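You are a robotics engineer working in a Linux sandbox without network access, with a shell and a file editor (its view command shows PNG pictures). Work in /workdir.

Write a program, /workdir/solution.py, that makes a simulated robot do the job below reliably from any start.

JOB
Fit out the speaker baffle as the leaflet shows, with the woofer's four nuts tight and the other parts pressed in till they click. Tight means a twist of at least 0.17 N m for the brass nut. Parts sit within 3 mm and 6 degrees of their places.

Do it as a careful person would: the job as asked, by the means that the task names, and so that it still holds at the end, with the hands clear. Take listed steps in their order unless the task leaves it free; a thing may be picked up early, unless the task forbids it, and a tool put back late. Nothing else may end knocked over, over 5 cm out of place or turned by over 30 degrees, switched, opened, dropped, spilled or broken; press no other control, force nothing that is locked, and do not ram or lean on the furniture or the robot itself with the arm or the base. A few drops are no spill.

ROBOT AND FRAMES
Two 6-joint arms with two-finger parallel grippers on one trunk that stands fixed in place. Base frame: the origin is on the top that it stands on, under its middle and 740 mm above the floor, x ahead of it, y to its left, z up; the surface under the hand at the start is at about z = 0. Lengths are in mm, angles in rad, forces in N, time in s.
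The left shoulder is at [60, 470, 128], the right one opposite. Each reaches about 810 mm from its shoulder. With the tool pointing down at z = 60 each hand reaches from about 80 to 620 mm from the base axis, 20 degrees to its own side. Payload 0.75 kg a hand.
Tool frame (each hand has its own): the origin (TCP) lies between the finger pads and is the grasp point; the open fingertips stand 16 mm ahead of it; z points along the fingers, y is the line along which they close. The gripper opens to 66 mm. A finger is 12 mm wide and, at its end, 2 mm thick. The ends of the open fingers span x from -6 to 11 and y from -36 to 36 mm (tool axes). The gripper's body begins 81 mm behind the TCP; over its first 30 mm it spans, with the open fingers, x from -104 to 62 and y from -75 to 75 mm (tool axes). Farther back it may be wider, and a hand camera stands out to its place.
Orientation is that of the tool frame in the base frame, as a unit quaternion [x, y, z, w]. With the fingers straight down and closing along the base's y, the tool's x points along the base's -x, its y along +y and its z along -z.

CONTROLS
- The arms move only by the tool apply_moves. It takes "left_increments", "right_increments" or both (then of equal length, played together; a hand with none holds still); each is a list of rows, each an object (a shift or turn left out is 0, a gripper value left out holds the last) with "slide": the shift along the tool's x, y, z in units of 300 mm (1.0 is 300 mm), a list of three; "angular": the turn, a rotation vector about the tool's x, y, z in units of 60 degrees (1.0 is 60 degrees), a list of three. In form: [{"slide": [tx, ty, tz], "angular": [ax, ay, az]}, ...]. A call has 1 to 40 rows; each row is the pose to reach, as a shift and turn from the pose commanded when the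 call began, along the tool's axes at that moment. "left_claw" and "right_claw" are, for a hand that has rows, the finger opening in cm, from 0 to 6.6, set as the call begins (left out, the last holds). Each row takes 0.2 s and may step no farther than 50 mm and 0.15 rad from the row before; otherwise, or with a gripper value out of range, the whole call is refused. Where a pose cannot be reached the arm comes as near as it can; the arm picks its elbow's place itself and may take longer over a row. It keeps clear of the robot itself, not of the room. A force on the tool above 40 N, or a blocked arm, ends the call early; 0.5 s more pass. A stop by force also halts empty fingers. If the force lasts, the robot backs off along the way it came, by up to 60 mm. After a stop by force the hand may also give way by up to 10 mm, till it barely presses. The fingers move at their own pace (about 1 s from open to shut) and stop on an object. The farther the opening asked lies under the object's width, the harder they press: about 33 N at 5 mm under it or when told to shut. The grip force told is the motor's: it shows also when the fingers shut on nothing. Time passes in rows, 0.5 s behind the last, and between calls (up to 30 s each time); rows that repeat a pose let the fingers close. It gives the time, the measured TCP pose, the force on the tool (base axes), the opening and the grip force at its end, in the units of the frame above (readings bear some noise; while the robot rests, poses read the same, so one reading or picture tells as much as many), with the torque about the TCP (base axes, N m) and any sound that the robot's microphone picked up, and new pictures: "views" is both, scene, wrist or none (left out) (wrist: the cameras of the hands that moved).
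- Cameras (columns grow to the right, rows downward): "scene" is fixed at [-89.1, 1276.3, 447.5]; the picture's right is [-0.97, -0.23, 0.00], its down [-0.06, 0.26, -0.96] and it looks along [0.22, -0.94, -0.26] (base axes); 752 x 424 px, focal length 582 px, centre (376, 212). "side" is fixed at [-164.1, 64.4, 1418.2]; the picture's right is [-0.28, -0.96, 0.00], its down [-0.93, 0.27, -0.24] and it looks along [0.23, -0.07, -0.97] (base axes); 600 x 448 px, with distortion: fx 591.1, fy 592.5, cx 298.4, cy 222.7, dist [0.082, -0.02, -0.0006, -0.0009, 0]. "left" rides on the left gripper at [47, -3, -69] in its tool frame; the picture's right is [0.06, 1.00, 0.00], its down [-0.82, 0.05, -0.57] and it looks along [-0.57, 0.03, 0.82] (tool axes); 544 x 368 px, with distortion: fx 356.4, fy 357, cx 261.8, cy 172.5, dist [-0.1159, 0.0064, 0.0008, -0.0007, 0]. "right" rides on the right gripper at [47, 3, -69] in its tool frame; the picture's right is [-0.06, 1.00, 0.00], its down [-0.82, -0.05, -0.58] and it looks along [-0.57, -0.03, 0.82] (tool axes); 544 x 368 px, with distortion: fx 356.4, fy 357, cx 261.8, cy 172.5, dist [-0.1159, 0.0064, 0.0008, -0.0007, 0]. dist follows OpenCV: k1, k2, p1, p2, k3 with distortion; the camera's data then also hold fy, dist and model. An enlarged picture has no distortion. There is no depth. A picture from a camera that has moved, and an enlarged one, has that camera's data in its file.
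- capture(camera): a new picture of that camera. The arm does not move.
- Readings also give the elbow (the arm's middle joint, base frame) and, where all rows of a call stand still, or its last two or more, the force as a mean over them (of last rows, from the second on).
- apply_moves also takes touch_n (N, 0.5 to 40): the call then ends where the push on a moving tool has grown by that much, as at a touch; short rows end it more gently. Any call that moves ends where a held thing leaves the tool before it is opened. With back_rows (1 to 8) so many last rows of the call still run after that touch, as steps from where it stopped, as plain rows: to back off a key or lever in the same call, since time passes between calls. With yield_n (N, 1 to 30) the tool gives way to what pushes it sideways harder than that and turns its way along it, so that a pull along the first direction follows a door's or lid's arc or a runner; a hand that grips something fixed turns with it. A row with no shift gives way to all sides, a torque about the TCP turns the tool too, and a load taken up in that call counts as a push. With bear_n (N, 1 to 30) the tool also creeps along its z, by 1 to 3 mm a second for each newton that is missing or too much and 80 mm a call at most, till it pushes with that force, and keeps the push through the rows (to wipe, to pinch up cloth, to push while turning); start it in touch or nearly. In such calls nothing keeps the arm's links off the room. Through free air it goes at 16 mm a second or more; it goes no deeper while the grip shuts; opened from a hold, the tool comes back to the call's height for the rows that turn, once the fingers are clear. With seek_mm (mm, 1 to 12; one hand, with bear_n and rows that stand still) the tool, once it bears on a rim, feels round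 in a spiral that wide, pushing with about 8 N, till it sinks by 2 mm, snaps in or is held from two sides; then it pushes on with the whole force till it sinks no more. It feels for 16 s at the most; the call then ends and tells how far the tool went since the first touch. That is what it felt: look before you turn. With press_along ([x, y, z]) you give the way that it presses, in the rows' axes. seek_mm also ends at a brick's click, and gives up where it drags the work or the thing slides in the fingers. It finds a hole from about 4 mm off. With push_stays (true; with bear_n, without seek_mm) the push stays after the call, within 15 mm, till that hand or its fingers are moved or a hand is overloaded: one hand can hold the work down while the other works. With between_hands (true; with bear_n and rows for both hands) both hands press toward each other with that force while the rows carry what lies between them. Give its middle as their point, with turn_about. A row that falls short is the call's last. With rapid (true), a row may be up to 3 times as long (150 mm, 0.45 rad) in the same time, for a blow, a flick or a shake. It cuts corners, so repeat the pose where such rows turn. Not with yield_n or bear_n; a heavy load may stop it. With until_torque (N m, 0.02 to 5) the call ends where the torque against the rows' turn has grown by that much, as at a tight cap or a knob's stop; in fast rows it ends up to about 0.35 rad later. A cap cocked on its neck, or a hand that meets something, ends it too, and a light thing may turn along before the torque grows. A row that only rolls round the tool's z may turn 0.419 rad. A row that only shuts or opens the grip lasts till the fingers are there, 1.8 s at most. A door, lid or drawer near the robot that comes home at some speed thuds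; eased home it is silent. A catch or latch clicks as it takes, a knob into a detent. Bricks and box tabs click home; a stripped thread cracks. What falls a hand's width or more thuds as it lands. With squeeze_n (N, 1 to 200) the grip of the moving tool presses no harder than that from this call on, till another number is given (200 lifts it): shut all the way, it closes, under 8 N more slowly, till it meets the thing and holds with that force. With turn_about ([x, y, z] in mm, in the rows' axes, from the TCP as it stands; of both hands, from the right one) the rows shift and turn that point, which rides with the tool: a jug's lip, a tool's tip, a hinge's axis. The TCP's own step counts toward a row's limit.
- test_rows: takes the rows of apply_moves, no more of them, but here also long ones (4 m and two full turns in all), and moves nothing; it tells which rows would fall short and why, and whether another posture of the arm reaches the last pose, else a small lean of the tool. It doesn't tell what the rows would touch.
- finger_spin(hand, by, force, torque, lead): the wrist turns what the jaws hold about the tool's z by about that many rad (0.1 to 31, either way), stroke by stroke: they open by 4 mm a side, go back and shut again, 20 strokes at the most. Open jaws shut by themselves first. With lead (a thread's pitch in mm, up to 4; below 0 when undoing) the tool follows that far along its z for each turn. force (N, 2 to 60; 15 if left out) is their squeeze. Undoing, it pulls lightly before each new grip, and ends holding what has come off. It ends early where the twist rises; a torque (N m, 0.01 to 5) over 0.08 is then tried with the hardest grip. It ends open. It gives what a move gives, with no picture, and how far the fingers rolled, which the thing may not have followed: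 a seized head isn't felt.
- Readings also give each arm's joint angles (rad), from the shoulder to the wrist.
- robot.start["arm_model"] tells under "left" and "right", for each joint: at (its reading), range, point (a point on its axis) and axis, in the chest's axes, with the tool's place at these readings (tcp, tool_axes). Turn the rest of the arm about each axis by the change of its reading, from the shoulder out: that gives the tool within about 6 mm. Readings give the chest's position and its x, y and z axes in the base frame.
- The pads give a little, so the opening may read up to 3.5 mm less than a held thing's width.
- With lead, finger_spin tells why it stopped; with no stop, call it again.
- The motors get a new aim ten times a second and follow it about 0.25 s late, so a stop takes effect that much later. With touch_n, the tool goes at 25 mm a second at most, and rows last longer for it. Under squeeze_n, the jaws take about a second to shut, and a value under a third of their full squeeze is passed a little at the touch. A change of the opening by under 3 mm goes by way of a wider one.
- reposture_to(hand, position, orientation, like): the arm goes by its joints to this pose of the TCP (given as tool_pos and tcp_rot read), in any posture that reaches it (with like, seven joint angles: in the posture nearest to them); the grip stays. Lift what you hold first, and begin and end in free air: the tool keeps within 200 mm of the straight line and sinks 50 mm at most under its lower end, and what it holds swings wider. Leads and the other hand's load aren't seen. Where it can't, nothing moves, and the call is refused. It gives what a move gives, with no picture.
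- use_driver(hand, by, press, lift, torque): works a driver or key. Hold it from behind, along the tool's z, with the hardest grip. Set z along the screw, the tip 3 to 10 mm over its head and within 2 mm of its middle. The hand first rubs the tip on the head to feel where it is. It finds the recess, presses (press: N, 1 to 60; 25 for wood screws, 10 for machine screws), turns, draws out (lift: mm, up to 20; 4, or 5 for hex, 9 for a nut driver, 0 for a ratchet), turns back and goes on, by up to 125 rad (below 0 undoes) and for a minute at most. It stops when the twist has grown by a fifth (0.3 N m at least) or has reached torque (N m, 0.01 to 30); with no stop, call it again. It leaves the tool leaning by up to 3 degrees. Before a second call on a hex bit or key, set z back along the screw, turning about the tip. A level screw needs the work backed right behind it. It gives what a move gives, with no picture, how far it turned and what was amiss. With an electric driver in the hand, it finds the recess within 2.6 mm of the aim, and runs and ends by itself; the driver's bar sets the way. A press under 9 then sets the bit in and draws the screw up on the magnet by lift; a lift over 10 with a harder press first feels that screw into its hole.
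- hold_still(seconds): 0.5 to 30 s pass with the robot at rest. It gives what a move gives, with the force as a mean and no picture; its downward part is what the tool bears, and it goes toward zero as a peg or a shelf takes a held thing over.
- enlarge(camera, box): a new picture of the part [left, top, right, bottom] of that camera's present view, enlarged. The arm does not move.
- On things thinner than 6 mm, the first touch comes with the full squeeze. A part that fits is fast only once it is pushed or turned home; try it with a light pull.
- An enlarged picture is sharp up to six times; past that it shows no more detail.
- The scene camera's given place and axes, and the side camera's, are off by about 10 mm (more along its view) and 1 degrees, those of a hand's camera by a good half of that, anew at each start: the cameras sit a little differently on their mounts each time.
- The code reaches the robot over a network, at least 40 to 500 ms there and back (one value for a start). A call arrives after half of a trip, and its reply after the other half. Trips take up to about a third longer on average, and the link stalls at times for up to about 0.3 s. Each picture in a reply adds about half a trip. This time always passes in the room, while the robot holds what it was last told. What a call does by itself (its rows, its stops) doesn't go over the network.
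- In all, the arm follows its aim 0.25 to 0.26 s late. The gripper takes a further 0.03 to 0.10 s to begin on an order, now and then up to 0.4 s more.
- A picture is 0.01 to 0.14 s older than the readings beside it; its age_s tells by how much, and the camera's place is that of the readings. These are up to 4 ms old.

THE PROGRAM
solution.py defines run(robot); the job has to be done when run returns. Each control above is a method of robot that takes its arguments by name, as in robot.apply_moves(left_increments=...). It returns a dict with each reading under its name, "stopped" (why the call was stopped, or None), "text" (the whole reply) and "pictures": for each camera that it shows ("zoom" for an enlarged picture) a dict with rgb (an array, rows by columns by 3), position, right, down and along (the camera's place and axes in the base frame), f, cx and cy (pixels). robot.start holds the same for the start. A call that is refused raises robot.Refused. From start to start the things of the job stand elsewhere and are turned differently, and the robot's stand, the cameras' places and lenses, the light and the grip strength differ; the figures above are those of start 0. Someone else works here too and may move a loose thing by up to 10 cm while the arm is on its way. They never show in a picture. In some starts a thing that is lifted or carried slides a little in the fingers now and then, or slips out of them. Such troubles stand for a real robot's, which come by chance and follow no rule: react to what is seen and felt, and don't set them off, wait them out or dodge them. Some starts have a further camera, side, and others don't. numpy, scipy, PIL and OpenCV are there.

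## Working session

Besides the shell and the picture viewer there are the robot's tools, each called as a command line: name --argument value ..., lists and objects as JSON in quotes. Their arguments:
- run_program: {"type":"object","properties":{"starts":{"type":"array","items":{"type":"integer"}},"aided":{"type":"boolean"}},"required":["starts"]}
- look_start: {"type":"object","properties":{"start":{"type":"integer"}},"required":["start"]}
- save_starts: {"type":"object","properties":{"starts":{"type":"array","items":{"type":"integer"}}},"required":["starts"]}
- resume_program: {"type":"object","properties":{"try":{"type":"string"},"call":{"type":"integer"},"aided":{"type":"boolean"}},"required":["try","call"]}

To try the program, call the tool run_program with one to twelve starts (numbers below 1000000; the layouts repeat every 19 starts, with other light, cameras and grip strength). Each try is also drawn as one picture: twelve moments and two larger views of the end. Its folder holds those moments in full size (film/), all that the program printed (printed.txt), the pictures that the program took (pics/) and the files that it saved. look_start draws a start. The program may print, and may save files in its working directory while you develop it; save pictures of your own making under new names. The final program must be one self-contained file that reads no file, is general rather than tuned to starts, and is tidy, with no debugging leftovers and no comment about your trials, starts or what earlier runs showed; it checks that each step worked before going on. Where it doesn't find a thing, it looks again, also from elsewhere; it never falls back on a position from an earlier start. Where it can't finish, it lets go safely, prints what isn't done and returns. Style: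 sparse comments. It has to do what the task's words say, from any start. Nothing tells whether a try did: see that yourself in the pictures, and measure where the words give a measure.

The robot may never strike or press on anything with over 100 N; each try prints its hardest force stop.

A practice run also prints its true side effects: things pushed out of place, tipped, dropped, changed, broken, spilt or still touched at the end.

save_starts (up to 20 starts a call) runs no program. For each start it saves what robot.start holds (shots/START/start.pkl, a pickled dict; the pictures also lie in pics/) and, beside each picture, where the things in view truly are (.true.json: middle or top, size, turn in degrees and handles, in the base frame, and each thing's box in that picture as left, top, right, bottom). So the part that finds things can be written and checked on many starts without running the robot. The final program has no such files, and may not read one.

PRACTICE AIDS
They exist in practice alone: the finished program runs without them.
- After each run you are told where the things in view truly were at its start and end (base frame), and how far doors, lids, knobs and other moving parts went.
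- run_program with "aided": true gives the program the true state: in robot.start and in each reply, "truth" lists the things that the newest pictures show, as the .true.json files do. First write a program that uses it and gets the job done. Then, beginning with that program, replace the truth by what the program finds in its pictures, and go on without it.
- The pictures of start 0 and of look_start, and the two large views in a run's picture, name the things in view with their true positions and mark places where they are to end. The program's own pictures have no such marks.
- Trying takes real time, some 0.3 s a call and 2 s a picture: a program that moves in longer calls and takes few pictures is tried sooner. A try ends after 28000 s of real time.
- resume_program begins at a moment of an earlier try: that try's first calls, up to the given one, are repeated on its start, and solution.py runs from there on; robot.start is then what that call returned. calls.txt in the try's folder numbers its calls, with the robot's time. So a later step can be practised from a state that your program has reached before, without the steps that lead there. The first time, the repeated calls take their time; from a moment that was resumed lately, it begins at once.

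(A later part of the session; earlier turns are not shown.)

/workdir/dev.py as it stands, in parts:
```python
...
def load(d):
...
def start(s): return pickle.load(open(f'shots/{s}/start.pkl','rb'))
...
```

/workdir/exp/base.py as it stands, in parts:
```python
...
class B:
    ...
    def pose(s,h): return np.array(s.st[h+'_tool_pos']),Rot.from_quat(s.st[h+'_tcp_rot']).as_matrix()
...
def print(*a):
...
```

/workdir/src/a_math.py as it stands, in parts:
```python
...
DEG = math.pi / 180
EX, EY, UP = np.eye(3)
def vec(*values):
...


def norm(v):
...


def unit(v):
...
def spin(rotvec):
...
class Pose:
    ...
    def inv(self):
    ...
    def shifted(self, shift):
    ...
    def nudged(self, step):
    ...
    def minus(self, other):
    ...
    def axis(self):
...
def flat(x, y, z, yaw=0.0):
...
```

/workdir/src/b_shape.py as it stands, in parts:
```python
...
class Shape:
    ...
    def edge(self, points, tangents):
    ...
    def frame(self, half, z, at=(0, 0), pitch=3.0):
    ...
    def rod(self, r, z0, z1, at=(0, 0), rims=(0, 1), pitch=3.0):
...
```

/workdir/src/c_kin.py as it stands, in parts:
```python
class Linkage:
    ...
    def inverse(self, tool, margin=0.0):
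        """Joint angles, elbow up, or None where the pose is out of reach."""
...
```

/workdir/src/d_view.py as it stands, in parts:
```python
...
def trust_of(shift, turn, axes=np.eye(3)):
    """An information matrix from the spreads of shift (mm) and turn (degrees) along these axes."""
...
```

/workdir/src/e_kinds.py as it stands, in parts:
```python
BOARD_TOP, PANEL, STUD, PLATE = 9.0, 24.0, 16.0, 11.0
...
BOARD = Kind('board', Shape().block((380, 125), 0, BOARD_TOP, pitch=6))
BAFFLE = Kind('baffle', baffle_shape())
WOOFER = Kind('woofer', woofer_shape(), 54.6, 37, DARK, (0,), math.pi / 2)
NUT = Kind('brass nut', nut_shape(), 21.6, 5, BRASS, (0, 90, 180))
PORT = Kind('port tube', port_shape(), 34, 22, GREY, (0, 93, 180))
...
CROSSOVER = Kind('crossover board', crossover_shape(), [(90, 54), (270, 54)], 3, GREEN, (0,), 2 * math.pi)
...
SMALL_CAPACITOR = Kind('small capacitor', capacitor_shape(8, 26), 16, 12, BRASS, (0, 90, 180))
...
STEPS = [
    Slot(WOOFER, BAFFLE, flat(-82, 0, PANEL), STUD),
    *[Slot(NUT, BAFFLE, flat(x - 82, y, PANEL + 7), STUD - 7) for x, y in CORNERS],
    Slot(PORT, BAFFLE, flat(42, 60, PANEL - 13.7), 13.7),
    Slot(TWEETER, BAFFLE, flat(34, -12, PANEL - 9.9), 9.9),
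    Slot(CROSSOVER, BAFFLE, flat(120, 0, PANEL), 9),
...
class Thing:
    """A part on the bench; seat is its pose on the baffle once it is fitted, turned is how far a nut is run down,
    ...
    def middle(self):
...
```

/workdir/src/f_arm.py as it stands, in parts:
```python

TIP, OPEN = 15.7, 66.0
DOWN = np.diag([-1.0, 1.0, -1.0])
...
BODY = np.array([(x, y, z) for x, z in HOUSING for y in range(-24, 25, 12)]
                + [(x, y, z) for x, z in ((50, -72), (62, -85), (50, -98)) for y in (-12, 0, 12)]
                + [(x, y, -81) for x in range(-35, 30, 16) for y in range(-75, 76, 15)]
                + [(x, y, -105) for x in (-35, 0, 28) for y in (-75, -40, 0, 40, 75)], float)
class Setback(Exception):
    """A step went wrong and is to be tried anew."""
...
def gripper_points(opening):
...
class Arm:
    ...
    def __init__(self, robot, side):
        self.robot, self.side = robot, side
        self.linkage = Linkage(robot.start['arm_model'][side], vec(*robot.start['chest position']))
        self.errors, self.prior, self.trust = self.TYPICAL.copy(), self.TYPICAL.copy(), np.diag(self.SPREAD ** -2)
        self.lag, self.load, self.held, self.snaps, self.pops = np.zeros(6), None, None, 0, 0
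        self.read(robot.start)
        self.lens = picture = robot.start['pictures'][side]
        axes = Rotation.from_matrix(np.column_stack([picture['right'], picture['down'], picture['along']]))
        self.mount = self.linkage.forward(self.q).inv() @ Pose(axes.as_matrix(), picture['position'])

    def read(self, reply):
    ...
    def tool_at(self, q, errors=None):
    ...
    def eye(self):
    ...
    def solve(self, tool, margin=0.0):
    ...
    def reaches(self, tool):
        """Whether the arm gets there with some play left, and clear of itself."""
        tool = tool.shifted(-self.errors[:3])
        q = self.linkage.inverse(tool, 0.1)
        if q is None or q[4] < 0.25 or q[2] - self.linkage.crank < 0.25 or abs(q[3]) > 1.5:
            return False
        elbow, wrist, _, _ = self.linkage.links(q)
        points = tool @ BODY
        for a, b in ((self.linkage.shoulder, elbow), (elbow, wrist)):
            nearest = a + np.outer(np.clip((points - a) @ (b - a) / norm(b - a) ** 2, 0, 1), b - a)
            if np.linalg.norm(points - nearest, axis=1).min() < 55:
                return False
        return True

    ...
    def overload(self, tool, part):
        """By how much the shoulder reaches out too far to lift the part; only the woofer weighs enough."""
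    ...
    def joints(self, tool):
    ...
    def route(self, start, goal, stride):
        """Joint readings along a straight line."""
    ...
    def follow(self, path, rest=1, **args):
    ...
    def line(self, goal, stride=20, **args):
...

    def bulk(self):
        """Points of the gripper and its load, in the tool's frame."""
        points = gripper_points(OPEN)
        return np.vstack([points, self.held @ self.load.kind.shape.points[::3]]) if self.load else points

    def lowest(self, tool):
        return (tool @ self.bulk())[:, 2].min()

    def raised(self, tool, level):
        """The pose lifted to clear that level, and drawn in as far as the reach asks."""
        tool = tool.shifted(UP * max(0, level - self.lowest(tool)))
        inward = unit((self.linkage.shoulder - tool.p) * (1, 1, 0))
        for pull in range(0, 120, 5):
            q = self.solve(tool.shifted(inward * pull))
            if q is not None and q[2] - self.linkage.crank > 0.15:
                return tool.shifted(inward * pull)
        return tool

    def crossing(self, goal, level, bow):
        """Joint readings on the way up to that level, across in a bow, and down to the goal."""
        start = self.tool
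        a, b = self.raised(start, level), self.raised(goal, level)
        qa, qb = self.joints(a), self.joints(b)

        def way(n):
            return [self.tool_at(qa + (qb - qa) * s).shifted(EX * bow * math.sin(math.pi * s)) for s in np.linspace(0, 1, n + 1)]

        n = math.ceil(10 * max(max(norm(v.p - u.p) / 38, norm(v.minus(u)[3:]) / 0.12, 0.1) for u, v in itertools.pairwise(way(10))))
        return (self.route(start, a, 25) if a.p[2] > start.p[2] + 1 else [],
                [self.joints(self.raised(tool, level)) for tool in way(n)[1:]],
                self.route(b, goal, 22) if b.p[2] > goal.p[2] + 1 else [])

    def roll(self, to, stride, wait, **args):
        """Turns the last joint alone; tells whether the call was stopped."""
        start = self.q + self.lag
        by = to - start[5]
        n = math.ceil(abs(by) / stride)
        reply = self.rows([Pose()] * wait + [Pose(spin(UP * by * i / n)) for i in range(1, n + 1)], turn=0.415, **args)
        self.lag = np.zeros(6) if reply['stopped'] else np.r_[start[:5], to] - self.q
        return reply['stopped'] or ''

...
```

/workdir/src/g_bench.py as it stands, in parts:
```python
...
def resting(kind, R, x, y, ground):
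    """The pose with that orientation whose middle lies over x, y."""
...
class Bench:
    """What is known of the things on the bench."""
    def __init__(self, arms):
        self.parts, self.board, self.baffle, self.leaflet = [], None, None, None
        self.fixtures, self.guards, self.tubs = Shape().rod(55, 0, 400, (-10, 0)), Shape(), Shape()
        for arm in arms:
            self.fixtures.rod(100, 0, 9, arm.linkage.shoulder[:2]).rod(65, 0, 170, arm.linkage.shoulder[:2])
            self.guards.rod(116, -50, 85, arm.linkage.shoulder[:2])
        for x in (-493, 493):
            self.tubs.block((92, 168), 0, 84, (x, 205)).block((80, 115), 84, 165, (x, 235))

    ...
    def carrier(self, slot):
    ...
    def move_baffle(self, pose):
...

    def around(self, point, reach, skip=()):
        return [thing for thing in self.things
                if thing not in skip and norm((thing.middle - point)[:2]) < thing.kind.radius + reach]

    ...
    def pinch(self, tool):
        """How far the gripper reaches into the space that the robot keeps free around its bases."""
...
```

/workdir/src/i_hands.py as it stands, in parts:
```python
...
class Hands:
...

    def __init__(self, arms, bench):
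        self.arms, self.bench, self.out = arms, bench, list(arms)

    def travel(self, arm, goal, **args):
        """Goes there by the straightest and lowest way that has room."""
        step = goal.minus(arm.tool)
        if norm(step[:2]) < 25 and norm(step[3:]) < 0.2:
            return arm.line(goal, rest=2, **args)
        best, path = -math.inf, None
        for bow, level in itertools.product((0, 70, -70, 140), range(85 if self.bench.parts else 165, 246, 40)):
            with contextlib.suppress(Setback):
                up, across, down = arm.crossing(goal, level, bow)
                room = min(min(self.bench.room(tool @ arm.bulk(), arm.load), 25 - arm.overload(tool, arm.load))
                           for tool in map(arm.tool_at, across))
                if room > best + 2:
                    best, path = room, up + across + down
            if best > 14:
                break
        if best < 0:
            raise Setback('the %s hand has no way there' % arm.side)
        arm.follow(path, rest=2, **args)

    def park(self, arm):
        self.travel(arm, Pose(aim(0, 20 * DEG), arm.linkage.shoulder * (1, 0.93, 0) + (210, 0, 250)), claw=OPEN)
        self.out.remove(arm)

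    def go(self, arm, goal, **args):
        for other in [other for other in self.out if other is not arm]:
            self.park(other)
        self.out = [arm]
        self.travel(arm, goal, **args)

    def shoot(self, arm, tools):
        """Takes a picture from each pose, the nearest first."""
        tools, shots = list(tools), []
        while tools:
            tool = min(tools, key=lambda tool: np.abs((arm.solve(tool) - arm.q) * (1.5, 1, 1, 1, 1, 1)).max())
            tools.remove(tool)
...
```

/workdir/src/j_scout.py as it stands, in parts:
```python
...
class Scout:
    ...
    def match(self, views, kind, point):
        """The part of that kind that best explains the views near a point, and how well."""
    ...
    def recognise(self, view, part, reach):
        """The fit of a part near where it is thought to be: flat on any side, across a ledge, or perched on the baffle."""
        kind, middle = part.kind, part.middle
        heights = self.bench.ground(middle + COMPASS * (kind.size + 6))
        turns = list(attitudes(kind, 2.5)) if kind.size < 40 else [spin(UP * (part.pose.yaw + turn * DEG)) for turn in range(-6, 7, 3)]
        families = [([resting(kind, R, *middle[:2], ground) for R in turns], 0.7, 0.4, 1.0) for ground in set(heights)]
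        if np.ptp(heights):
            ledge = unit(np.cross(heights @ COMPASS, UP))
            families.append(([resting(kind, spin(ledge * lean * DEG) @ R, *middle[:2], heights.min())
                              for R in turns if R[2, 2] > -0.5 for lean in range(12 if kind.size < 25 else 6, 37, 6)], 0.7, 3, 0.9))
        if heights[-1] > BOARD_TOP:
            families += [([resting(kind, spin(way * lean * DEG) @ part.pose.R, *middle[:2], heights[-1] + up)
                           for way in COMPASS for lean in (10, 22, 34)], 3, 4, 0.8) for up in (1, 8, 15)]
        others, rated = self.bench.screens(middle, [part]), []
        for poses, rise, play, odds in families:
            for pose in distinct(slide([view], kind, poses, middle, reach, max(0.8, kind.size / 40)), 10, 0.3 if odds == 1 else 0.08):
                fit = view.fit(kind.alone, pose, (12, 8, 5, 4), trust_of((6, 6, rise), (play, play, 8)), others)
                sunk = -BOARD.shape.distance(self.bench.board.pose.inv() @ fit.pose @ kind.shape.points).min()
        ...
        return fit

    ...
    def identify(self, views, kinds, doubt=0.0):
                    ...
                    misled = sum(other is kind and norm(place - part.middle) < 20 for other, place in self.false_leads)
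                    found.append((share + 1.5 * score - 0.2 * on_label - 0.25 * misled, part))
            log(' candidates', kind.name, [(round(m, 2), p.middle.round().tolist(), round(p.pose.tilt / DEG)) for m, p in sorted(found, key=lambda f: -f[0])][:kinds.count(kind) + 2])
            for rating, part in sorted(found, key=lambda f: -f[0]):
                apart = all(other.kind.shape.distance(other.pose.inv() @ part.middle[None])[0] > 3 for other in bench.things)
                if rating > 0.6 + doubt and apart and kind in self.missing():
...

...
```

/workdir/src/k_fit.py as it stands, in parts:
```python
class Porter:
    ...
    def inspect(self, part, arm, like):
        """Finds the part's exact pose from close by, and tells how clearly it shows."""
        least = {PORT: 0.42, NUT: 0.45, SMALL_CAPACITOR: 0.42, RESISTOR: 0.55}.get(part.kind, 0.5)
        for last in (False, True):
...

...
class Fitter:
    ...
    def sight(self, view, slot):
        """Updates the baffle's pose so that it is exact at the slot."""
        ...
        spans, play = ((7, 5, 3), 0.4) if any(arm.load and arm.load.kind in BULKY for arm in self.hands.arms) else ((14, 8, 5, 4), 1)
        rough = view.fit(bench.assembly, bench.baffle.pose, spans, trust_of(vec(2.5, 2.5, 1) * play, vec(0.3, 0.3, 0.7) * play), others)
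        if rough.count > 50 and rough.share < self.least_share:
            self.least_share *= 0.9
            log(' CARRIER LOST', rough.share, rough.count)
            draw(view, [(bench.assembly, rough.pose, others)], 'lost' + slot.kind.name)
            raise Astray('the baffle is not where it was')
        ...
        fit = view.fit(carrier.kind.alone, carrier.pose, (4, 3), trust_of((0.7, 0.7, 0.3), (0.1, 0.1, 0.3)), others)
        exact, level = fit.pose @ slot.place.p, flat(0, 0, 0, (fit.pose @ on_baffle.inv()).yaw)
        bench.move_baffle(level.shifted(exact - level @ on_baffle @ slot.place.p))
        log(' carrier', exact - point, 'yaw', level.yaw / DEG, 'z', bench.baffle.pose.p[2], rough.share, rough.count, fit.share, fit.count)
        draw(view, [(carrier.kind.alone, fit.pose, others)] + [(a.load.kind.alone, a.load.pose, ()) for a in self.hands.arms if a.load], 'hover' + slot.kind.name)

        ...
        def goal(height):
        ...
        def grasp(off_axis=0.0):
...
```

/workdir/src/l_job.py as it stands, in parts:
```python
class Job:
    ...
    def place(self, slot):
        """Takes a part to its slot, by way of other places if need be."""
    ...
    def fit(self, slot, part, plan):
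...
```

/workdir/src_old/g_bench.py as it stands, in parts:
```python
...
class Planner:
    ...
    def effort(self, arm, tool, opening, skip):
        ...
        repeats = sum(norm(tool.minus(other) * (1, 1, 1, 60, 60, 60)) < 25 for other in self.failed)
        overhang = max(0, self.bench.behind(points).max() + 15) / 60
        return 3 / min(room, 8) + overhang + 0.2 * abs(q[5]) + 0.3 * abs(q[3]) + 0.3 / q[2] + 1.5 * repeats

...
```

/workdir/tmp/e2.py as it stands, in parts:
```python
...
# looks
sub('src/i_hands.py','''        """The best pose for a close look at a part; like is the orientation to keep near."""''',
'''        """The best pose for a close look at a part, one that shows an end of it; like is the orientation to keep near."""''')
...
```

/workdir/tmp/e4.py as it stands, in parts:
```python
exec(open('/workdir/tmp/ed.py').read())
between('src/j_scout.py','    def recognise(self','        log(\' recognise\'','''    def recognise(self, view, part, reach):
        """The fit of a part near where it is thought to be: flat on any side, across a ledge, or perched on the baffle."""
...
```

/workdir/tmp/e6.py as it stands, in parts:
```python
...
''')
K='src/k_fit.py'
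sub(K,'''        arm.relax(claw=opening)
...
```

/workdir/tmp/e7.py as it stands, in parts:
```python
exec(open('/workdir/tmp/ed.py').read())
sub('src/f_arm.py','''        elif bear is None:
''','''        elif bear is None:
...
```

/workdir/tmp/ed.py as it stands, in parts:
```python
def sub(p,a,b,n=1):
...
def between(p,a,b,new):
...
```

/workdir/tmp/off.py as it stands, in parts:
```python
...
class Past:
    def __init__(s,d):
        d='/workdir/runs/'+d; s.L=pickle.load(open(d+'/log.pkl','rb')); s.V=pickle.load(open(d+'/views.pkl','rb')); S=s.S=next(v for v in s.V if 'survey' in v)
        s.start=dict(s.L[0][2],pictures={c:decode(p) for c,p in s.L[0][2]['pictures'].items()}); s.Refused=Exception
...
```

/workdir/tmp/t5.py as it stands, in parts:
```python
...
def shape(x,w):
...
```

```bash
cd /workdir; cat tmp/ed.py; python3 - <<'E'
import re,glob,collections,numpy as np
S=collections.defaultdict(list)
for f in sorted(glob.glob('runs/02[4-8]_*/out.txt')):
    L=open(f,errors='ignore').read().split('\n')
    for a,b in zip(L,L[1:]):
        m=re.match(r' recognise (.*) moved \[(.*)\] foot \[(.*)\] tilt (\S+) (\S+) (\d+)',a); t=re.match(r'  truth T\[(.*)\] tilt (\d+)',b)
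        if m and t:
            p=np.array(m[3].split(),float); T=np.array(t[1].split(','),float)
            ok=np.linalg.norm((p-T)[:2])<(16 if float(m[4])<20 or float(m[4])>160 else 42 if 'port' in m[1] else 26) and abs(float(m[4])-float(t[2]))<25
            S[m[1],ok].append(float(m[5]))
for k in sorted(S): v=np.sort(S[k]); print(k,len(v),v[:8] if k[1] else v[::-1][:14])
E
```

```text
def sub(p,a,b,n=1):
    p='/workdir/'+p; s=open(p).read(); assert s.count(a)>=1,(p,a); assert n==0 or s.count(a)==n,(p,a,s.count(a)); open(p,'w').write(s.replace(a,b))
def between(p,a,b,new):
    p='/workdir/'+p; s=open(p).read(); i=s.index(a); j=s.index(b,i) if b else len(s); open(p,'w').write(s[:i]+new+s[j:])
('brass nut', np.False_) 53 [0.72 0.7  0.64 0.63 0.61 0.58 0.57 0.57 0.56 0.56 0.56 0.56 0.55 0.54]
('brass nut', True) 109 [0.54 0.57 0.58 0.58 0.59 0.59 0.6  0.6 ]
('crossover board', np.False_) 1 [0.39]
('crossover board', True) 38 [0.77 0.78 0.8  0.8  0.81 0.81 0.81 0.82]
('large capacitor', True) 30 [0.55 0.57 0.68 0.7  0.72 0.72 0.72 0.72]
('large coil', False) 4 [0.32 0.21 0.19 0.01]
('large coil', True) 27 [0.71 0.74 0.76 0.77 0.77 0.78 0.78 0.78]
('port tube', np.False_) 3 [0.68 0.2  0.13]
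('port tube', True) 24 [0.5  0.59 0.59 0.6  0.61 0.61 0.62 0.63]
('resistor', np.False_) 18 [0.83 0.83 0.76 0.75 0.75 0.7  0.69 0.68 0.66 0.66 0.6  0.59 0.58 0.55]
('resistor', True) 44 [0.63 0.63 0.64 0.66 0.71 0.71 0.71 0.72]
('small capacitor', np.False_) 4 [0.51 0.42 0.37 0.37]
('small capacitor', True) 71 [0.48 0.49 0.52 0.52 0.52 0.55 0.56 0.57]
('small coil', np.False_) 2 [0.12 0.04]
('small coil', True) 27 [0.77 0.78 0.78 0.79 0.79 0.79 0.79 0.79]
('tweeter', True) 19 [0.55 0.58 0.58 0.59 0.61 0.62 0.63 0.64]
('woofer', np.False_) 1 [0.22]
('woofer', True) 27 [0.66 0.66 0.67 0.68 0.69 0.69 0.7  0.71]
```

```bash
cd /workdir; cp -r src /tmp/src_bak9; python3 - <<'E'
exec(open('tmp/ed.py').read())
between('src/f_arm.py','    def bulk(self):','    def roll(self','''    def bulk(self):
        """Points of the gripper and its load, in the tool's frame."""
        if not self.load:
            return gripper_points(OPEN)
        return np.vstack([gripper_points(round(self.opening)), self.held @ self.load.kind.shape.points[::3]])

    def lowest(self, tool):
        return (tool @ self.bulk())[:, 2].min()

    def levelled(self, tool, level):
        """The pose with its lowest point at that level, and drawn in as far as the reach asks."""
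        tool = tool.shifted(UP * (level - self.lowest(tool)))
        inward = unit((self.linkage.shoulder - tool.p) * (1, 1, 0))
        for pull in range(0, 120, 5):
            q = self.solve(tool.shifted(inward * pull))
            if q is not None and q[2] - self.linkage.crank > 0.15:
                return tool.shifted(inward * pull)
        return tool

    def raised(self, tool, level):
        return self.levelled(tool, max(level, self.lowest(tool)))

    def sweep(self, start, goal, bow, stride):
        """Poses on the way that the joints take, bowed to the side."""
        a, b, aside = self.joints(start), self.joints(goal), unit(np.cross(goal.p - start.p, UP)) * bow

        def way(n):
            return [self.tool_at(a + (b - a) * s).shifted(aside * math.sin(math.pi * s)) for s in np.linspace(0, 1, n + 1)]

        steps = [after.minus(before) for before, after in itertools.pairwise(way(10))]
        return way(math.ceil(10 * max(max(norm(step[:3]) / stride, norm(step[3:]) / 0.12, 0.1) for step in steps)))

''')
sub('src/f_arm.py','''        points = tool @ BODY
        for a, b in''','''        if np.linalg.norm(np.linspace(elbow, wrist, 12)[:, :2] - TRUNK, axis=1).min() < 55:
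            return False
        points = tool @ BODY
        for a, b in''')
sub('src/f_arm.py','''        tool = tool.shifted(-self.errors[:3])
        q = self.linkage.inverse(tool, 0.1)
''','''        if any(norm(tool.minus(other) * (1, 1, 1, 100, 100, 100)) < 35 for other in self.barred):
            return False
        tool = tool.shifted(-self.errors[:3])
        q = self.linkage.inverse(tool, 0.1)
''')
sub('src/f_arm.py',"TIP, OPEN = 15.7, 66.0","TIP, OPEN, TRUNK = 15.7, 66.0, (-10, 0)")
sub('src/g_bench.py',"rod(55, 0, 400, (-10, 0))","rod(55, 0, 400, TRUNK)")
sub('src/f_arm.py',"        self.lag, self.load, self.held, self.snaps, self.pops = np.zeros(6), None, None, 0, 0\n","        self.lag, self.load, self.held, self.barred = np.zeros(6), None, None, []\n        self.snaps = self.pops = 0\n")
between('src/i_hands.py','    def travel(self','    def park(self','''    def headroom(self, arm, tool, level):
        """The lowest level, from the given one up, at which the hand has room at this place, and how much it has there."""
        found = []
        while not found or found[-1][1] < self.ROOM and level < 250:
            lifted = arm.levelled(tool, level)
            room = min(self.bench.room(lifted @ arm.bulk(), arm.load), 10 - self.bench.pinch(lifted), self.ROOM)
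            found.append((level, -1 if arm.solve(lifted) is None else room))
            level += max(self.ROOM + 1 - room, 8)
        return max(found, key=lambda f: round(f[1]))

    def crossing(self, arm, goal, bow):
        """The room on a bowed way to the goal, how far a load could fall from it, and its joint readings."""
        floor = self.ROOM + 1 if arm.load else 85 if self.bench.parts else 165
        tools = arm.sweep(arm.raised(arm.tool, floor), arm.raised(goal, floor), bow, 22 if arm.load else 38)
        levels, rooms = np.array([self.headroom(arm, tool, floor if arm.load and 0 < i < len(tools) - 1 else max(floor, arm.lowest(tool)))
                                  for i, tool in enumerate(tools)]).T
        apart = np.abs(np.subtract.outer(*[np.arange(len(tools))] * 2))
        levels = (levels - 20 * np.maximum(apart - 1, 0)).max(1)
        tools = [arm.levelled(tool, level) for tool, level in zip(tools, levels)]
        places = np.array([tool @ (UP * TIP) for tool in tools])
        ground = self.bench.ground(places) if arm.load else 0
        fall = levels - ground + 40 * (ground > BOARD_TOP) + 100 * (places[:, 0] < 0)
        path = arm.route(arm.tool, tools[0], 25) + [arm.joints(tool) for tool in tools[1:]] + arm.route(tools[-1], goal, 20)
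        return min(rooms.min(), 25 - max(arm.overload(tool, arm.load) for tool in tools)), fall.sum(), path

    def travel(self, arm, goal, **args):
        """Goes there by a way that has room; a load is carried low over the bench."""
        step = goal.minus(arm.tool)
        if norm(step[:2]) < 25 and norm(step[3:]) < 0.2:
            return arm.line(goal, rest=2, **args)
        ways = []
        for bow in (0, 60, -60, 130, -130):
            with contextlib.suppress(Setback):
                ways.append(self.crossing(arm, goal, bow))
            if ways and ways[-1][0] >= self.ROOM and not arm.load:
                break
        room, _, path = max(ways, key=lambda way: (way[0] // 4, -way[1]), default=(-1, 0, None))
        if room < 0:
            raise Setback('the %s hand has no way there' % arm.side)
        arm.follow(path, rest=2, **args)

''')
sub('src/i_hands.py','''    def __init__(self, arms, bench):
        self.arms, self.bench, self.out''','''    ROOM = 15

    def __init__(self, arms, bench):
        self.arms, self.bench, self.out''')
sub('src/i_hands.py','''        self.travel(arm, goal, **args)

    def shoot''','''        try:
            self.travel(arm, goal, **args)
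        except Setback:
            arm.barred += [] if arm.load else [goal]
            raise

    def shoot''')
sub('src/j_scout.py',"> 3 for other in bench.things)","> 3 for other in bench.parts + [bench.baffle])")
sub('src/j_scout.py',"- 0.2 * on_label","- 0.35 * on_label")
sub('src/j_scout.py',"for R in turns if R[2, 2] > -0.5 for lean in range(12","for R in turns if R[2, 2] > -0.5 or self.dropped for lean in range(12")
sub('src/j_scout.py','''            families += [([resting(kind, spin(way * lean * DEG) @ part.pose.R, *middle[:2], heights[-1] + up)
                           for way in COMPASS for lean in (10, 22, 34)], 3, 4, 0.8) for up in (1, 8, 15)]''','''            families += [([resting(kind, spin(way * lean * DEG) @ part.pose.R @ flip, *middle[:2], heights[-1] + up)
                           for way in COMPASS for lean in (10, 22, 34)], 3, 4, 0.8) for up in (1, 8, 15) for flip in (np.eye(3), DOWN)]''')
sub('src/k_fit.py',"NUT: 0.45, SMALL_CAPACITOR","SMALL_CAPACITOR")
E
grep -n "crossing\|raised" src/*.py
```

```text
src/f_arm.py:247:    def raised(self, tool, level):
src/h_plan.py:37:        """The grasp, raised till the open fingertips clear what the part lies on."""
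src/i_hands.py:24:    def crossing(self, arm, goal, bow):
src/i_hands.py:27:        tools = arm.sweep(arm.raised(arm.tool, floor), arm.raised(goal, floor), bow, 22 if arm.load else 38)
src/i_hands.py:47:                ways.append(self.crossing(arm, goal, bow))
src/k_fit.py:114:        """Leaves the hands empty and raised."""
src/k_fit.py:122:                arm.line(arm.raised(arm.tool, 100), 12)
src/k_fit.py:178:        self.hands.go(plan.arm, plan.arm.raised(tool.shifted(UP * (slot.travel + 30)), 85), claw=OPEN)
```

```bash
cd /workdir; sed -i 's/def sweep(self, start, goal, bow, stride)/def arc(self, start, goal, bow, stride)/' src/f_arm.py; sed -i 's/arm\.sweep(/arm.arc(/' src/i_hands.py; cat exp/dev_run.py | head -40; cat > tmp/t1.py <<'E'
exec(open('/workdir/tmp/off.py').read())
P=Past('028_start65'); j=P.job; b=j.bench; arm=P.arms['left']
print(P.S.keys())
w=Thing(WOOFER,Pose()); w.seat=STEPS[0].place; b.parts.append(w); b.move_baffle(b.baffle.pose)
for k,p in ((NUT,(250,450,9)),(PORT,(210,-254,0)),(CROSSOVER,(346,-38,9))): b.parts.append(Thing(k,flat(*p)))
for start in ((322,631,0),(100,300,0),(230,-20,9)):
  for slot in STEPS[1:5]:
    nut=Thing(NUT,flat(*start)); g=j.porter.planner.grasp(nut,0,21.6,0)
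    arm.q=arm.joints((nut.pose@g).shifted(UP*18)); arm.load=nut; arm.held=g.inv(); arm.opening=21
    goal=(b.baffle.pose@slot.place@flat(0,0,31,math.pi/2))@g
    t=time.time(); ways=[]
    for bow in (0,60,-60,130,-130):
        try: ways.append((*j.hands.crossing(arm,goal,bow),bow))
        except Setback as e: print(e)
    r,f,path,bow=max(ways,key=lambda way: (way[0] // 4, -way[1]))
    print(start,slot.place.p,'t %.1f'%(time.time()-t),[(round(w[0]),round(w[1])) for w in ways],bow,[round(arm.lowest(arm.tool_at(q))) for q in path])
E
python3 tmp/t1.py
```

```text
_SPY = [None]
def truth(thing):
    c = [t for t in _SPY[0].truth if NAMES.get(t['name']) is thing.kind]
    t = min(c, key=lambda t: norm(thing.middle - t['centre'])) if c else None
    return t and 'T%s tilt %s yaw %s' % ([round(x) for x in t['centre']], t['tilt'], round(t['yaw']))
def last_text(): return txt(next(r for n, k, r in _REC[::-1] if 'time' in r))
def felt(arm):
    r = next(r for n, k, r in _REC[::-1] if 'time' in r)
    return 'F%s Mz %.2f w %.1f/%.0f t %.0f %s' % (np.array(r[arm.side + '_contact_force']), r[arm.side + '_moment'][2], arm.opening, r[arm.side + '_finger_force'], r['time'], txt(r).replace('\n', ' ')[:200])
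def survey_report(job):
    T = all_truth(); out = []
    _VIEWS.append({'survey': len(_REC), 'errors': {a.side: a.errors for a in job.hands.arms}, 'baffle': (job.bench.baffle.pose.R, job.bench.baffle.pose.p), 'board': (job.bench.board.pose.R, job.bench.board.pose.p)})
    for a in job.hands.arms: log(a.side, a.errors[:3], a.errors[3:11] / DEG, a.errors[11:14], a.errors[14:] / DEG)
    for p in job.bench.things:
        e = min([norm((p.middle - t['centre'])[:2]) for t in T if NAMES[t['name']] is p.kind] or [-1])
        if e > 8: out.append((p.kind.name, round(e)))
    return 'off', out
_run = run
def run(robot):
    _SPY[0] = Spy(robot)
    try: _run(_SPY[0]); log('END', now())
    except Exception:
        import traceback; log(traceback.format_exc()); print(traceback.format_exc())
    dump()
dict_keys(['survey', 'errors', 'baffle', 'board'])
(322, 631, 0) [-135.  -53.   31.] t 0.6 [(15, 783), (15, 600), (15, 1231), (15, 597), (15, 2274)] 130 [42, 42, 22, 25, 25, 25, 25, 25, 25, 25, 25, 25, 25, 25, 25, 43, 49, 63, 71, 71, 71]
(322, 631, 0) [-29.  53.  31.] t 1.1 [(15, 1415), (15, 1137), (15, 2540), (15, 1270), (15, 4787)] 60 [35, 52, 58, 61, 62, 62, 62, 54, 34, 25, 25, 25, 25, 25, 35, 55, 68, 69, 69, 69, 64, 64, 71, 71, 71]
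(322, 631, 0) [-29. -53.  31.] t 0.9 [(15, 1684), (15, 1360), (15, 2121), (15, 981), (15, 3914)] 130 [42, 42, 22, 25, 25, 25, 25, 25, 40, 44, 44, 44, 44, 33, 49, 61, 62, 62, 62, 61, 66, 71, 71, 71]
(322, 631, 0) [-135.   53.   31.] t 0.5 [(15, 1029), (15, 583), (15, 1590), (15, 702), (15, 3336)] 60 [42, 42, 40, 40, 40, 25, 25, 25, 25, 25, 25, 25, 33, 53, 64, 71, 71, 71]
(100, 300, 0) [-135.  -53.   31.] t 0.4 [(15, 497), (15, 673), (15, 782), (15, 1005), (15, 1812)] 0 [42, 42, 24, 16, 16, 35, 55, 55, 62, 71, 71, 71]
(100, 300, 0) [-29.  53.  31.] t 0.3 [(15, 892), (15, 933), (15, 1226), (15, 1157), (15, 1452)] 0 [42, 42, 22, 16, 16, 31, 51, 51, 60, 70, 70, 72, 80, 80, 80, 71, 71]
(100, 300, 0) [-29. -53.  31.] t 0.4 [(15, 486), (15, 556), (15, 578), (15, 720), (15, 1171)] 0 [42, 42, 22, 16, 16, 32, 52, 52, 61, 71, 71, 71]
(100, 300, 0) [-135.   53.   31.] t 0.5 [(15, 1222), (15, 1423), (15, 1001), (15, 1804), (15, 1197)] -60 [33, 48, 48, 48, 40, 32, 30, 50, 51, 64, 69, 72, 84, 88, 88, 88, 72, 71]
(230, -20, 9) [-135.  -53.   31.] t 0.6 [(15, 1437), (15, 1785), (15, 1081), (15, 2045), (15, 778)] -130 [41, 47, 47, 47, 41, 24, 16, 16, 16, 16, 16, 16, 16, 24, 41, 54, 54, 54, 62, 71, 71, 71]
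(230, -20, 9) [-29.  53.  31.] t 0.5 [(15, 849), (15, 1045), (15, 873), (15, 1134), (15, 1229)] 0 [33, 51, 52, 52, 52, 52, 52, 52, 52, 52, 52, 52, 65, 71, 71, 71]
(230, -20, 9) [-29. -53.  31.] t 0.4 [(15, 750), (15, 1019), (15, 646), (15, 1404), (15, 607)] -130 [33, 33, 33, 25, 16, 16, 16, 16, 16, 16, 16, 16, 16, 16, 29, 49, 51, 60, 71, 71, 71]
(230, -20, 9) [-135.   53.   31.] t 0.7 [(15, 1270), (15, 1346), (15, 1581), (15, 2109), (15, 1601)] 0 [33, 51, 52, 52, 52, 52, 52, 52, 52, 52, 52, 52, 65, 68, 68, 68, 64, 64, 66, 71, 71, 71]
```

```bash
cd /workdir; cat >> tmp/t1.py <<'E'
nut=Thing(NUT,flat(100,300,0)); arm.q=arm.joints((nut.pose@g).shifted(UP*18)); print(arm.lowest(arm.tool), arm.tool.p, (nut.pose@g).p)
tools=arm.arc(arm.raised(arm.tool,16),arm.raised(goal,16),0,22)
for t in tools[:3]: print(t.p,arm.lowest(t),j.hands.headroom(arm,t,18), b.room(t@arm.bulk(),nut), b.pinch(t))
E
python3 tmp/t1.py | tail -4
```

```text
18.002571588770984 [102.  300.   38.7] [102.  300.   20.7]
[102.  300.   38.7] 18.00514326836525 (42, np.float64(14.724126603478181)) 18.00514326836525 1.378777994892431
[114.5 291.9  43.5] 22.80400993848227 (26, 15) 22.80400993848227 -8.466024857058128
[128.1 284.7  48.1] 27.409630513463195 (18, 15) 27.409630513463195 -18.995101812658536
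```

```bash
cd /workdir; python3 - <<'E'
exec(open('tmp/ed.py').read())
sub('src/k_fit.py','''        rough = view.fit(bench.assembly, bench.baffle.pose, spans, trust_of(vec(2.5, 2.5, 1) * play, vec(0.3, 0.3, 0.7) * play), others)
''','''        rough = view.fit(bench.assembly, bench.baffle.pose, spans, trust_of(vec(2.5, 2.5, 1) * play, vec(0.3, 0.3, 0.7) * play), others)
        if bench.overhang() > 15:
            rocked = [view.fit(bench.assembly, pose, spans, trust_of(2.5 * play, 0.7 * play), others) for pose in bench.rockings()]
            rough = max([rough] + rocked, key=merit)
''')
sub('src/k_fit.py','''        exact, level = fit.pose @ slot.place.p, flat(0, 0, 0, (fit.pose @ on_baffle.inv()).yaw)
        bench.move_baffle(level.shifted(exact - level @ on_baffle @ slot.place.p))
''','''        exact, level = fit.pose @ slot.place.p, Pose((fit.pose @ on_baffle.inv()).R)
        if bench.overhang() <= 15 or level.tilt < 1.5 * DEG:
            level = flat(0, 0, 0, level.yaw)
        bench.move_baffle(level.shifted(exact - level @ on_baffle @ slot.place.p))
''')
sub('src/k_fit.py',"'z', bench.baffle.pose.p[2], rough.share","'z', bench.baffle.pose.p[2], 'tilt', level.axis[:2] * 57, rough.share")
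sub('src/g_bench.py','''    def around(self''','''    def overhang(self):
        """How far the baffle stands out over the board's edge."""
        return (np.abs(self.board.pose.inv() @ self.baffle.pose @ BAFFLE.shape.points)[:, :2] - BOARD.shape.blocks[0][3:5]).max()

    def rockings(self):
        """The poses that the baffle may take where it has a foot or two off the board."""
        level = flat(*self.baffle.pose.p[:2], BOARD_TOP, self.baffle.pose.yaw)
        ways = [way for way in COMPASS if self.ground(level.p + way * 100) < BOARD_TOP or self.ground(level.p + way * 165) < BOARD_TOP]
        return [level] + [level.nudged(np.r_[0, 0, -sunk, np.cross(UP, way) * 3 * DEG]) for way in ways for sunk in (0, 4)]

    def around(self''')
E
cat > tmp/t2.py <<'E'
exec(open('/workdir/tmp/off.py').read())
import re
name=sys.argv[1]; P=Past(name); j=P.job; b=j.bench; quiet=[]
def log(*a): quiet.append(' '.join(('%.2f'%x if isinstance(x,float) else str(x)) for x in a))
def draw(*a): pass
fs=sorted((int(m[1]),m[2].replace('_',' ')) for f in os.listdir('/workdir/runs/'+name) if (m:=re.match(r'o_(\d+)_(?:hover|lost)(.*)\.jpg',f)))
print('overhang',b.overhang(),len(b.rockings()))
T=None
for n,k in fs[:int(sys.argv[2])]:
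    arm,view=P.view(n-1); v=[v for v in P.V if v.get('i')==n-1][-1]
    for t in P.L[n-1][2].get('truth') or []:
        if 'baffle' in t['name']: T=t
    slots=[s for s in STEPS if s.kind.name==k]
    idx=STEPS.index(slots[0]); b.parts=[]
    for s in STEPS[:idx]:
        p=Thing(s.kind,Pose()); p.seat=(STEPS[7].place if s.carrier is CROSSOVER else Pose())@s.place; b.parts.append(p)
    b.move_baffle(b.baffle.pose)
    slot=min(slots,key=lambda s:norm((b.carrier(s).pose@s.place.p-arm.tool.p)[:2]))
    if k=='woofer' and n>120: continue
    for a in j.hands.arms: a.load=None
    if v['load']: arm.load=Thing(slot.kind,Pose(p=(0,0,900)))
    try: j.fitter.sight(view,slot)
    except Astray: pass
    print(n,k[:8],quiet[-1][9:],'|',T['centre'][2],T['tilt'])
E
python3 tmp/t2.py 028_start66 200 | awk 'NR%2==1'
```

```text
overhang 28.61482142195149 7
99 woofer LOST 0.11 177 | 29.0 0
136 brass nu [ 0.2 -0.2  0.3] yaw -91.30 z 7.93 tilt [2.3 0.2] 0.41 114 0.37 61 | 29.0 3
156 brass nu [-0.4 -0.2  1.2] yaw -91.74 z 10.40 tilt [3.3 1.5] 0.44 142 0.46 68 | 29.0 3
232 brass nu LOST 0.21 143 | 29.0 3
253 brass nu [ 0.9  3.2 -3. ] yaw -93.59 z 6.48 tilt [2.6 0.8] 0.33 160 0.42 71 | 29.0 3
288 brass nu [ 4.7 -2.5  2.2] yaw -93.61 z 8.48 tilt [2.7 0.6] 0.51 190 0.45 65 | 29.0 3
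309 brass nu [0.3 0.1 0.2] yaw -93.55 z 10.46 tilt [2.7 1.2] 0.43 113 0.52 67 | 29.0 3
331 brass nu [ 0.8  0.2 -0.9] yaw -93.86 z 8.41 tilt [3.  0.9] 0.52 136 0.59 73 | 29.0 3
351 brass nu [ 0.7  3.8 -2.4] yaw -93.28 z 2.95 tilt [0. 0.] 0.43 155 0.44 85 | 29.0 3
383 brass nu [-2.2  2.5  1.1] yaw -93.37 z 7.12 tilt [ 4.  -0.1] 0.33 146 0.35 106 | 26.0 3
402 brass nu [-1.3  0.1 -5.5] yaw -91.63 z 2.41 tilt [ 5.3 -1. ] 0.24 293 0.14 125 | 26.0 3
423 brass nu [-0.4 -3.8  1.6] yaw -92.72 z 6.78 tilt [ 3.1 -0.1] 0.66 240 0.75 68 | 26.0 3
442 brass nu [-0.4  0.2  0. ] yaw -93.45 z 7.16 tilt [3.  0.2] 0.59 386 0.49 115 | 26.0 3
474 brass nu [-0.6  0.8 -0.3] yaw -93.14 z 6.67 tilt [ 2.7 -0.6] 0.66 214 0.72 160 | 26.0 3
493 brass nu [-0.1  0.1  0.5] yaw -93.39 z 6.70 tilt [ 2.7 -1. ] 0.51 139 0.54 67 | 26.0 3
506 brass nu [-0.3 -0.6 -0.1] yaw -93.63 z 6.65 tilt [ 2.4 -1.2] 0.47 132 0.51 72 | 26.0 3
538 brass nu [ 0.8 -0.   0.2] yaw -93.01 z 6.04 tilt [3.5 0.5] 0.47 121 0.37 77 | 26.0 3
562 brass nu [-0.4  0.7 -0.3] yaw -92.90 z 3.57 tilt [2.6 0.6] 0.45 116 0.48 81 | 26.0 3
578 brass nu [ 0.   1.3 -3.5] yaw -92.68 z 2.61 tilt [ 3.1 -0.4] 0.42 119 0.43 80 | 26.0 3
609 brass nu [ 0.5 -1.8  1.1] yaw -92.26 z 3.53 tilt [4.8 0. ] 0.41 134 0.41 79 | 26.0 2
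627 port tub [ 0.3  1.7 -4.8] yaw -92.54 z 2.93 tilt [ 2.8 -2.5] 0.27 107 0.14 88 | 26.0 3
661 tweeter [ 0.5  0.6 -0.5] yaw -92.31 z 5.71 tilt [ 2.4 -0.3] 0.63 273 0.37 90 | 26.0 3
684 tweeter [-0.4 -0.7  0.1] yaw -92.50 z 6.00 tilt [ 2.9 -0.1] 0.67 353 0.47 90 | 26.0 3
700 crossove [ 0.2 -0.9  3. ] yaw -92.30 z 8.83 tilt [0. 0.] 0.54 89 0.54 62 | 26.0 3
729 large co [2.2 0.7 0.9] yaw -91.19 z 4.10 tilt [3.  1.6] 0.37 210 0.10 102 | 26.0 3
747 large co [-1.7 -0.   0.3] yaw -92.66 z 4.90 tilt [3. 1.] 0.55 229 0.34 103 | 26.0 3
786 small co [-1.9  0.3 -2. ] yaw -91.84 z 5.92 tilt [2.6 0.1] 0.43 408 0.36 58 | 26.0 3
805 small co [-1.  -0.4  0.5] yaw -92.15 z 5.39 tilt [2.4 0.7] 0.65 498 0.62 95 | 26.0 3
828 resistor [0.3 1.4 0.3] yaw -92.36 z 6.21 tilt [ 2.9 -0. ] 0.63 296 0.53 159 | 26.0 3
844 resistor [ 0.  -0.4  0.4] yaw -92.51 z 6.15 tilt [2.7 0.2] 0.66 673 0.68 252 | 26.0 3
855 small ca [ 0.4  0.4 -0.2] yaw -92.54 z 5.96 tilt [2.4 0.5] 0.65 407 0.57 168 | 26.0 3
886 large ca [ 0.3  0.3 -0.4] yaw -92.42 z 5.00 tilt [2.5 1.1] 0.54 573 0.64 121 | 26.0 3
907 large ca [ 0.1 -0.   0.6] yaw -92.41 z 5.16 tilt [2.6 1.2] 0.66 753 0.61 144 | 26.0 3
```

```bash
cd /workdir; grep -a -A30 "^sights" runs/028_start66/out.txt | grep -a "^sights\|misfit\|^board\|^leaflet\|^left\|^right" | cut -c1-250;  grep -a "^surveyed\|^misfit" runs/02[48]*/out.txt | cut -c1-200 | grep -av "('off', \[\])" | paste - - | cut -c1-250; ls runs/028_start66 | grep "^o_" | sort -t_ -k2 -n | head -12; python3 - <<'E'
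import cv2,glob,numpy as np
fs=sorted(glob.glob('/workdir/runs/028_start66/o_*hover*.jpg'),key=lambda f:int(f.split('o_')[1].split('_')[0]))
fs=[fs[i] for i in (0,2,3,5,12,20)]
ims=[cv2.resize(cv2.imread(f),(544,368)) for f in fs]
cv2.imwrite('/workdir/tmp/v.png',np.vstack([np.hstack(ims[i:i+3]) for i in range(0,6,3)]))
print([f.split('/')[-1] for f in fs])
E
```

```text
sights ['l', 'l', 'l', 'l', 'l', 'r', 'r', 'r', 'r', 'r', 'r', 'r', 'r', 'r'] shots ['l', 'l', 'l', 'l', 'l', 'l', 'l', 'l', 'l', 'l', 'l', 'l', 'l', 'r', 'r', 'r', 'r', 'r', 'r', 'r', 'r', 'r', 'r', 'r', 'r', 'r', 'r', 'r', 'r', 'r', 'r', 'r']
misfit 0.53 2.56
board [ 323.4 -223.9   -0. ] -90.86 0.63
leaflet [ 511.9 -262.5    2. ] -91.75 0.85
left [-0.1 -0.5  0.2] [-1.1  0.1 -1.1  1.1 -0.1 -2.5  0.1  0.1] [ 0.7  6.3 -1.3] [ 0.1  0.2 -0.9]
right [0.1 0.5 1.4] [-1.3  0.  -0.3  1.   2.8  3.2  0.1 -0.2] [-15.2   0.9   7.6] [-0.  -0.6  0.2]
runs/024_start39/out.txt:misfit 0.96 24.91	runs/024_start39/out.txt:surveyed 118.00 missing [] ('off', [('crossover board', 10), ('large coil', 11), ('small coil', 12), ('tweeter', 11), ('brass nut', 8), ('large capacitor', 12), ('resistor', 1
runs/024_start40/out.txt:misfit 0.46 2.00	runs/024_start40/out.txt:surveyed 104.10 missing [] ('off', [('crossover board', 9), ('large coil', 12), ('small coil', 11), ('tweeter', 10), ('large capacitor', 10), ('resistor', 11), ('small capacit
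runs/024_start43/out.txt:misfit 0.89 27.73	runs/024_start43/out.txt:surveyed 122.50 missing [] ('off', [('crossover board', 8), ('large coil', 8), ('small coil', 9), ('tweeter', 9), ('large capacitor', 9), ('resistor', 9), ('small capacitor', 
runs/024_start44/out.txt:misfit 0.80 17.77	runs/024_start45/out.txt:misfit 0.76 3.08
runs/024_start45/out.txt:surveyed 159.10 missing [] ('off', [('small coil', 9), ('large capacitor', 8), ('port tube', 9)])	runs/024_start48/out.txt:misfit 0.76 8.01
runs/024_start50/out.txt:misfit 0.61 3.16	runs/024_start50/out.txt:surveyed 145.20 missing [] ('off', [('port tube', 716)])
runs/024_start53/out.txt:misfit 0.60 3.92	runs/024_start54/out.txt:misfit 0.71 8.96
runs/024_start54/out.txt:surveyed 119.90 missing [] ('off', [('tweeter', 8), ('brass nut', 8), ('brass nut', 9)])	runs/024_start55/out.txt:misfit 0.51 2.71
runs/024_start55/out.txt:surveyed 144.50 missing [] ('off', [('resistor', 9)])	runs/028_start57/out.txt:misfit 0.65 2.70
runs/028_start60/out.txt:misfit 0.62 3.66	runs/028_start61/out.txt:misfit 0.71 7.41
runs/028_start61/out.txt:surveyed 109.30 missing [] ('off', [('woofer', 13), ('brass nut', 12), ('brass nut', 13), ('brass nut', 13), ('brass nut', 13), ('baffle', 8)])	runs/028_start65/out.txt:misfit 0.51 2.03
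runs/028_start66/out.txt:misfit 0.53 2.56	runs/028_start66/out.txt:surveyed 146.10 missing [] ('off', [('crossover board', 11), ('large coil', 12), ('small coil', 14), ('tweeter', 13), ('large capacitor', 14), ('resistor', 13), ('small capaci
runs/028_start68/out.txt:misfit 0.77 11.31	runs/028_start70/out.txt:misfit 0.57 3.91
runs/028_start71/out.txt:misfit 1.04 29.05	runs/028_start71/out.txt:surveyed 112.70 missing [] ('off', [('resistor', 691)])
runs/028_start72/out.txt:misfit 0.42 5.42	runs/028_start75/out.txt:misfit 0.60 8.30
o_087_seewoofer.jpg
o_089_hoverwoofer.jpg
o_091_prewoofer.jpg
o_099_hoverwoofer.jpg
o_125_hoverwoofer.jpg
o_125_reviewwoofer.jpg
o_127_seebrass_nut.jpg
o_129_prebrass_nut.jpg
o_134_hoverbrass_nut.jpg
o_136_hoverbrass_nut.jpg
o_154_hoverbrass_nut.jpg
o_154_reviewbrass_nut.jpg
['o_089_hoverwoofer.jpg', 'o_125_hoverwoofer.jpg', 'o_134_hoverbrass_nut.jpg', 'o_154_hoverbrass_nut.jpg', 'o_297_hoverbrass_nut.jpg', 'o_393_hoverbrass_nut.jpg']
```

View /workdir/tmp/v.png

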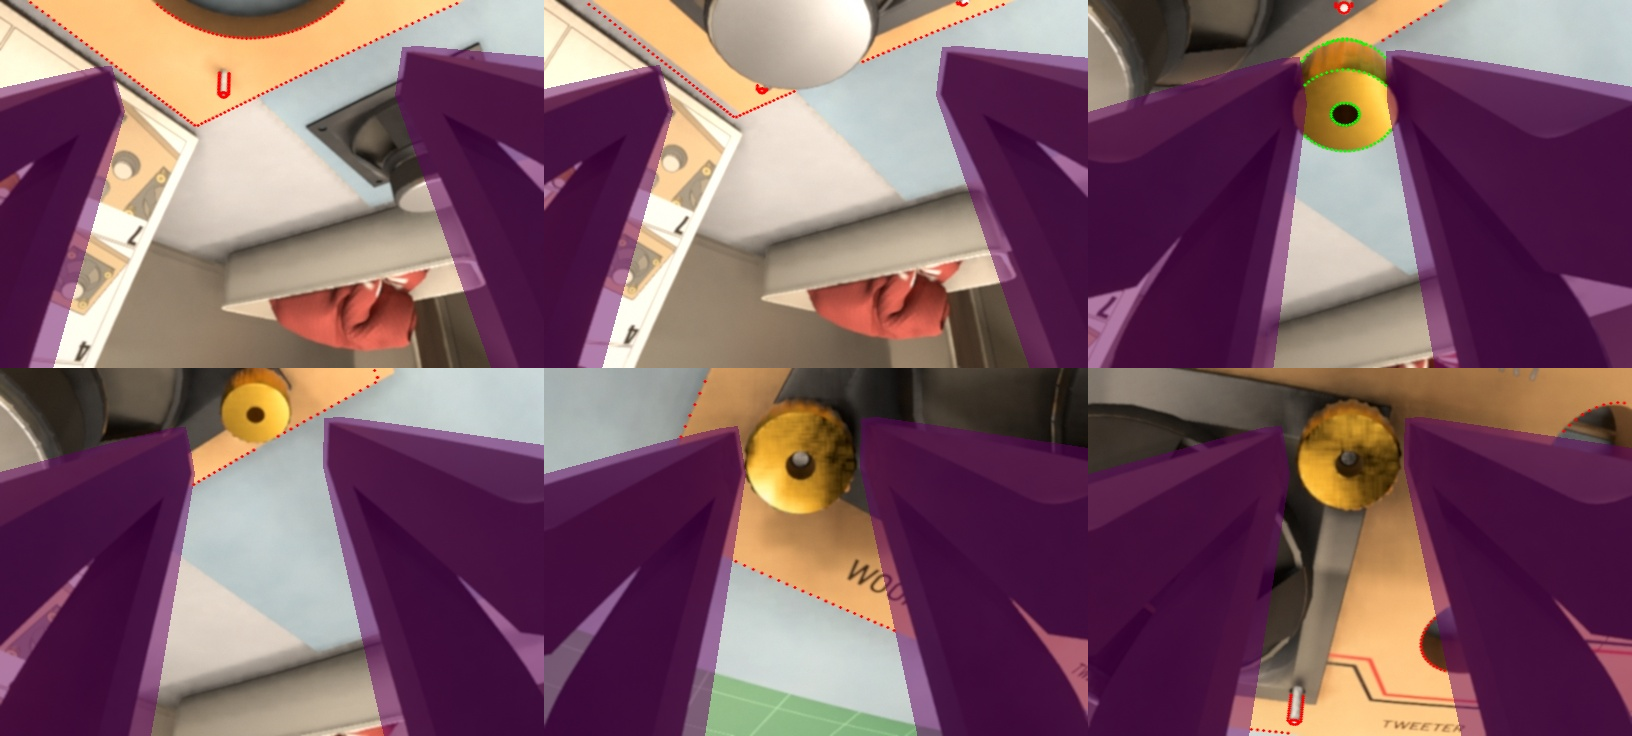

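```bash
cd /workdir; python3 - <<'E'
s=open('tmp/t2.py').read()
s=s.replace("T=None\n","T=None; SH=[]\nif sys.argv[3]=='level': Bench.overhang=lambda s:0\n")
s=s.replace("    if k=='woofer' and n>120: continue\n","    if v['load'] in ('woofer','crossover board') or k=='woofer' and n>120: continue\n")
s=s.replace("    print(n,k[:8],quiet[-1][9:],'|',T['centre'][2],T['tilt'])","""    if 'LOST' in quiet[-1]: SH.append((0,0,0)); continue
    w=quiet[-1].split(); SH.append((float(w[-4]),float(w[-2]),b.baffle.pose.tilt/DEG))
SH=np.array(SH); print(len(SH),'lost',(SH[:,0]==0).sum(),SH[SH[:,0]>0].mean(0)*100, np.percentile(SH[:,2],[10,25,50,75,90,100]))""")
s=s.replace("    if v['load']: arm.load=Thing(slot.kind,Pose(p=(0,0,900)))","""    if v['load']:
        arm.load=Thing(slot.kind,Pose(p=arm.tool@vec(2,0,TIP+slot.kind.tips))); b.parts.append(arm.load)
    elif slot.kind is not NUT or 1:
        p=Thing(slot.kind,Pose()); p.seat=(STEPS[7].place if slot.carrier is CROSSOVER else Pose())@slot.place
        if os.path.exists('/workdir/runs/%s/o_%03d_review%s.jpg'%(name,n,k.replace(' ','_'))): b.parts.append(p); b.move_baffle(b.baffle.pose)""")
open('tmp/t2.py','w').write(s)
E
python3 tmp/t2.py 028_start66 200 level & python3 tmp/t2.py 028_start66 200 rock; wait; python3 tmp/t2.py 028_start68 200 level
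```

```text
overhang 28.61482142195149 7
64 lost 4 [57. 65.  0.] [0. 0. 0. 0. 0. 0.]
overhang 28.61482142195149 7
64 lost 1 [ 68.1  71.9 273.9] [2.1 2.5 2.8 3.2 3.6 4.2]
overhang -15.00802753727639 13
51 lost 0 [73.  80.6  0. ] [0. 0. 0. 0. 0. 0.]
```

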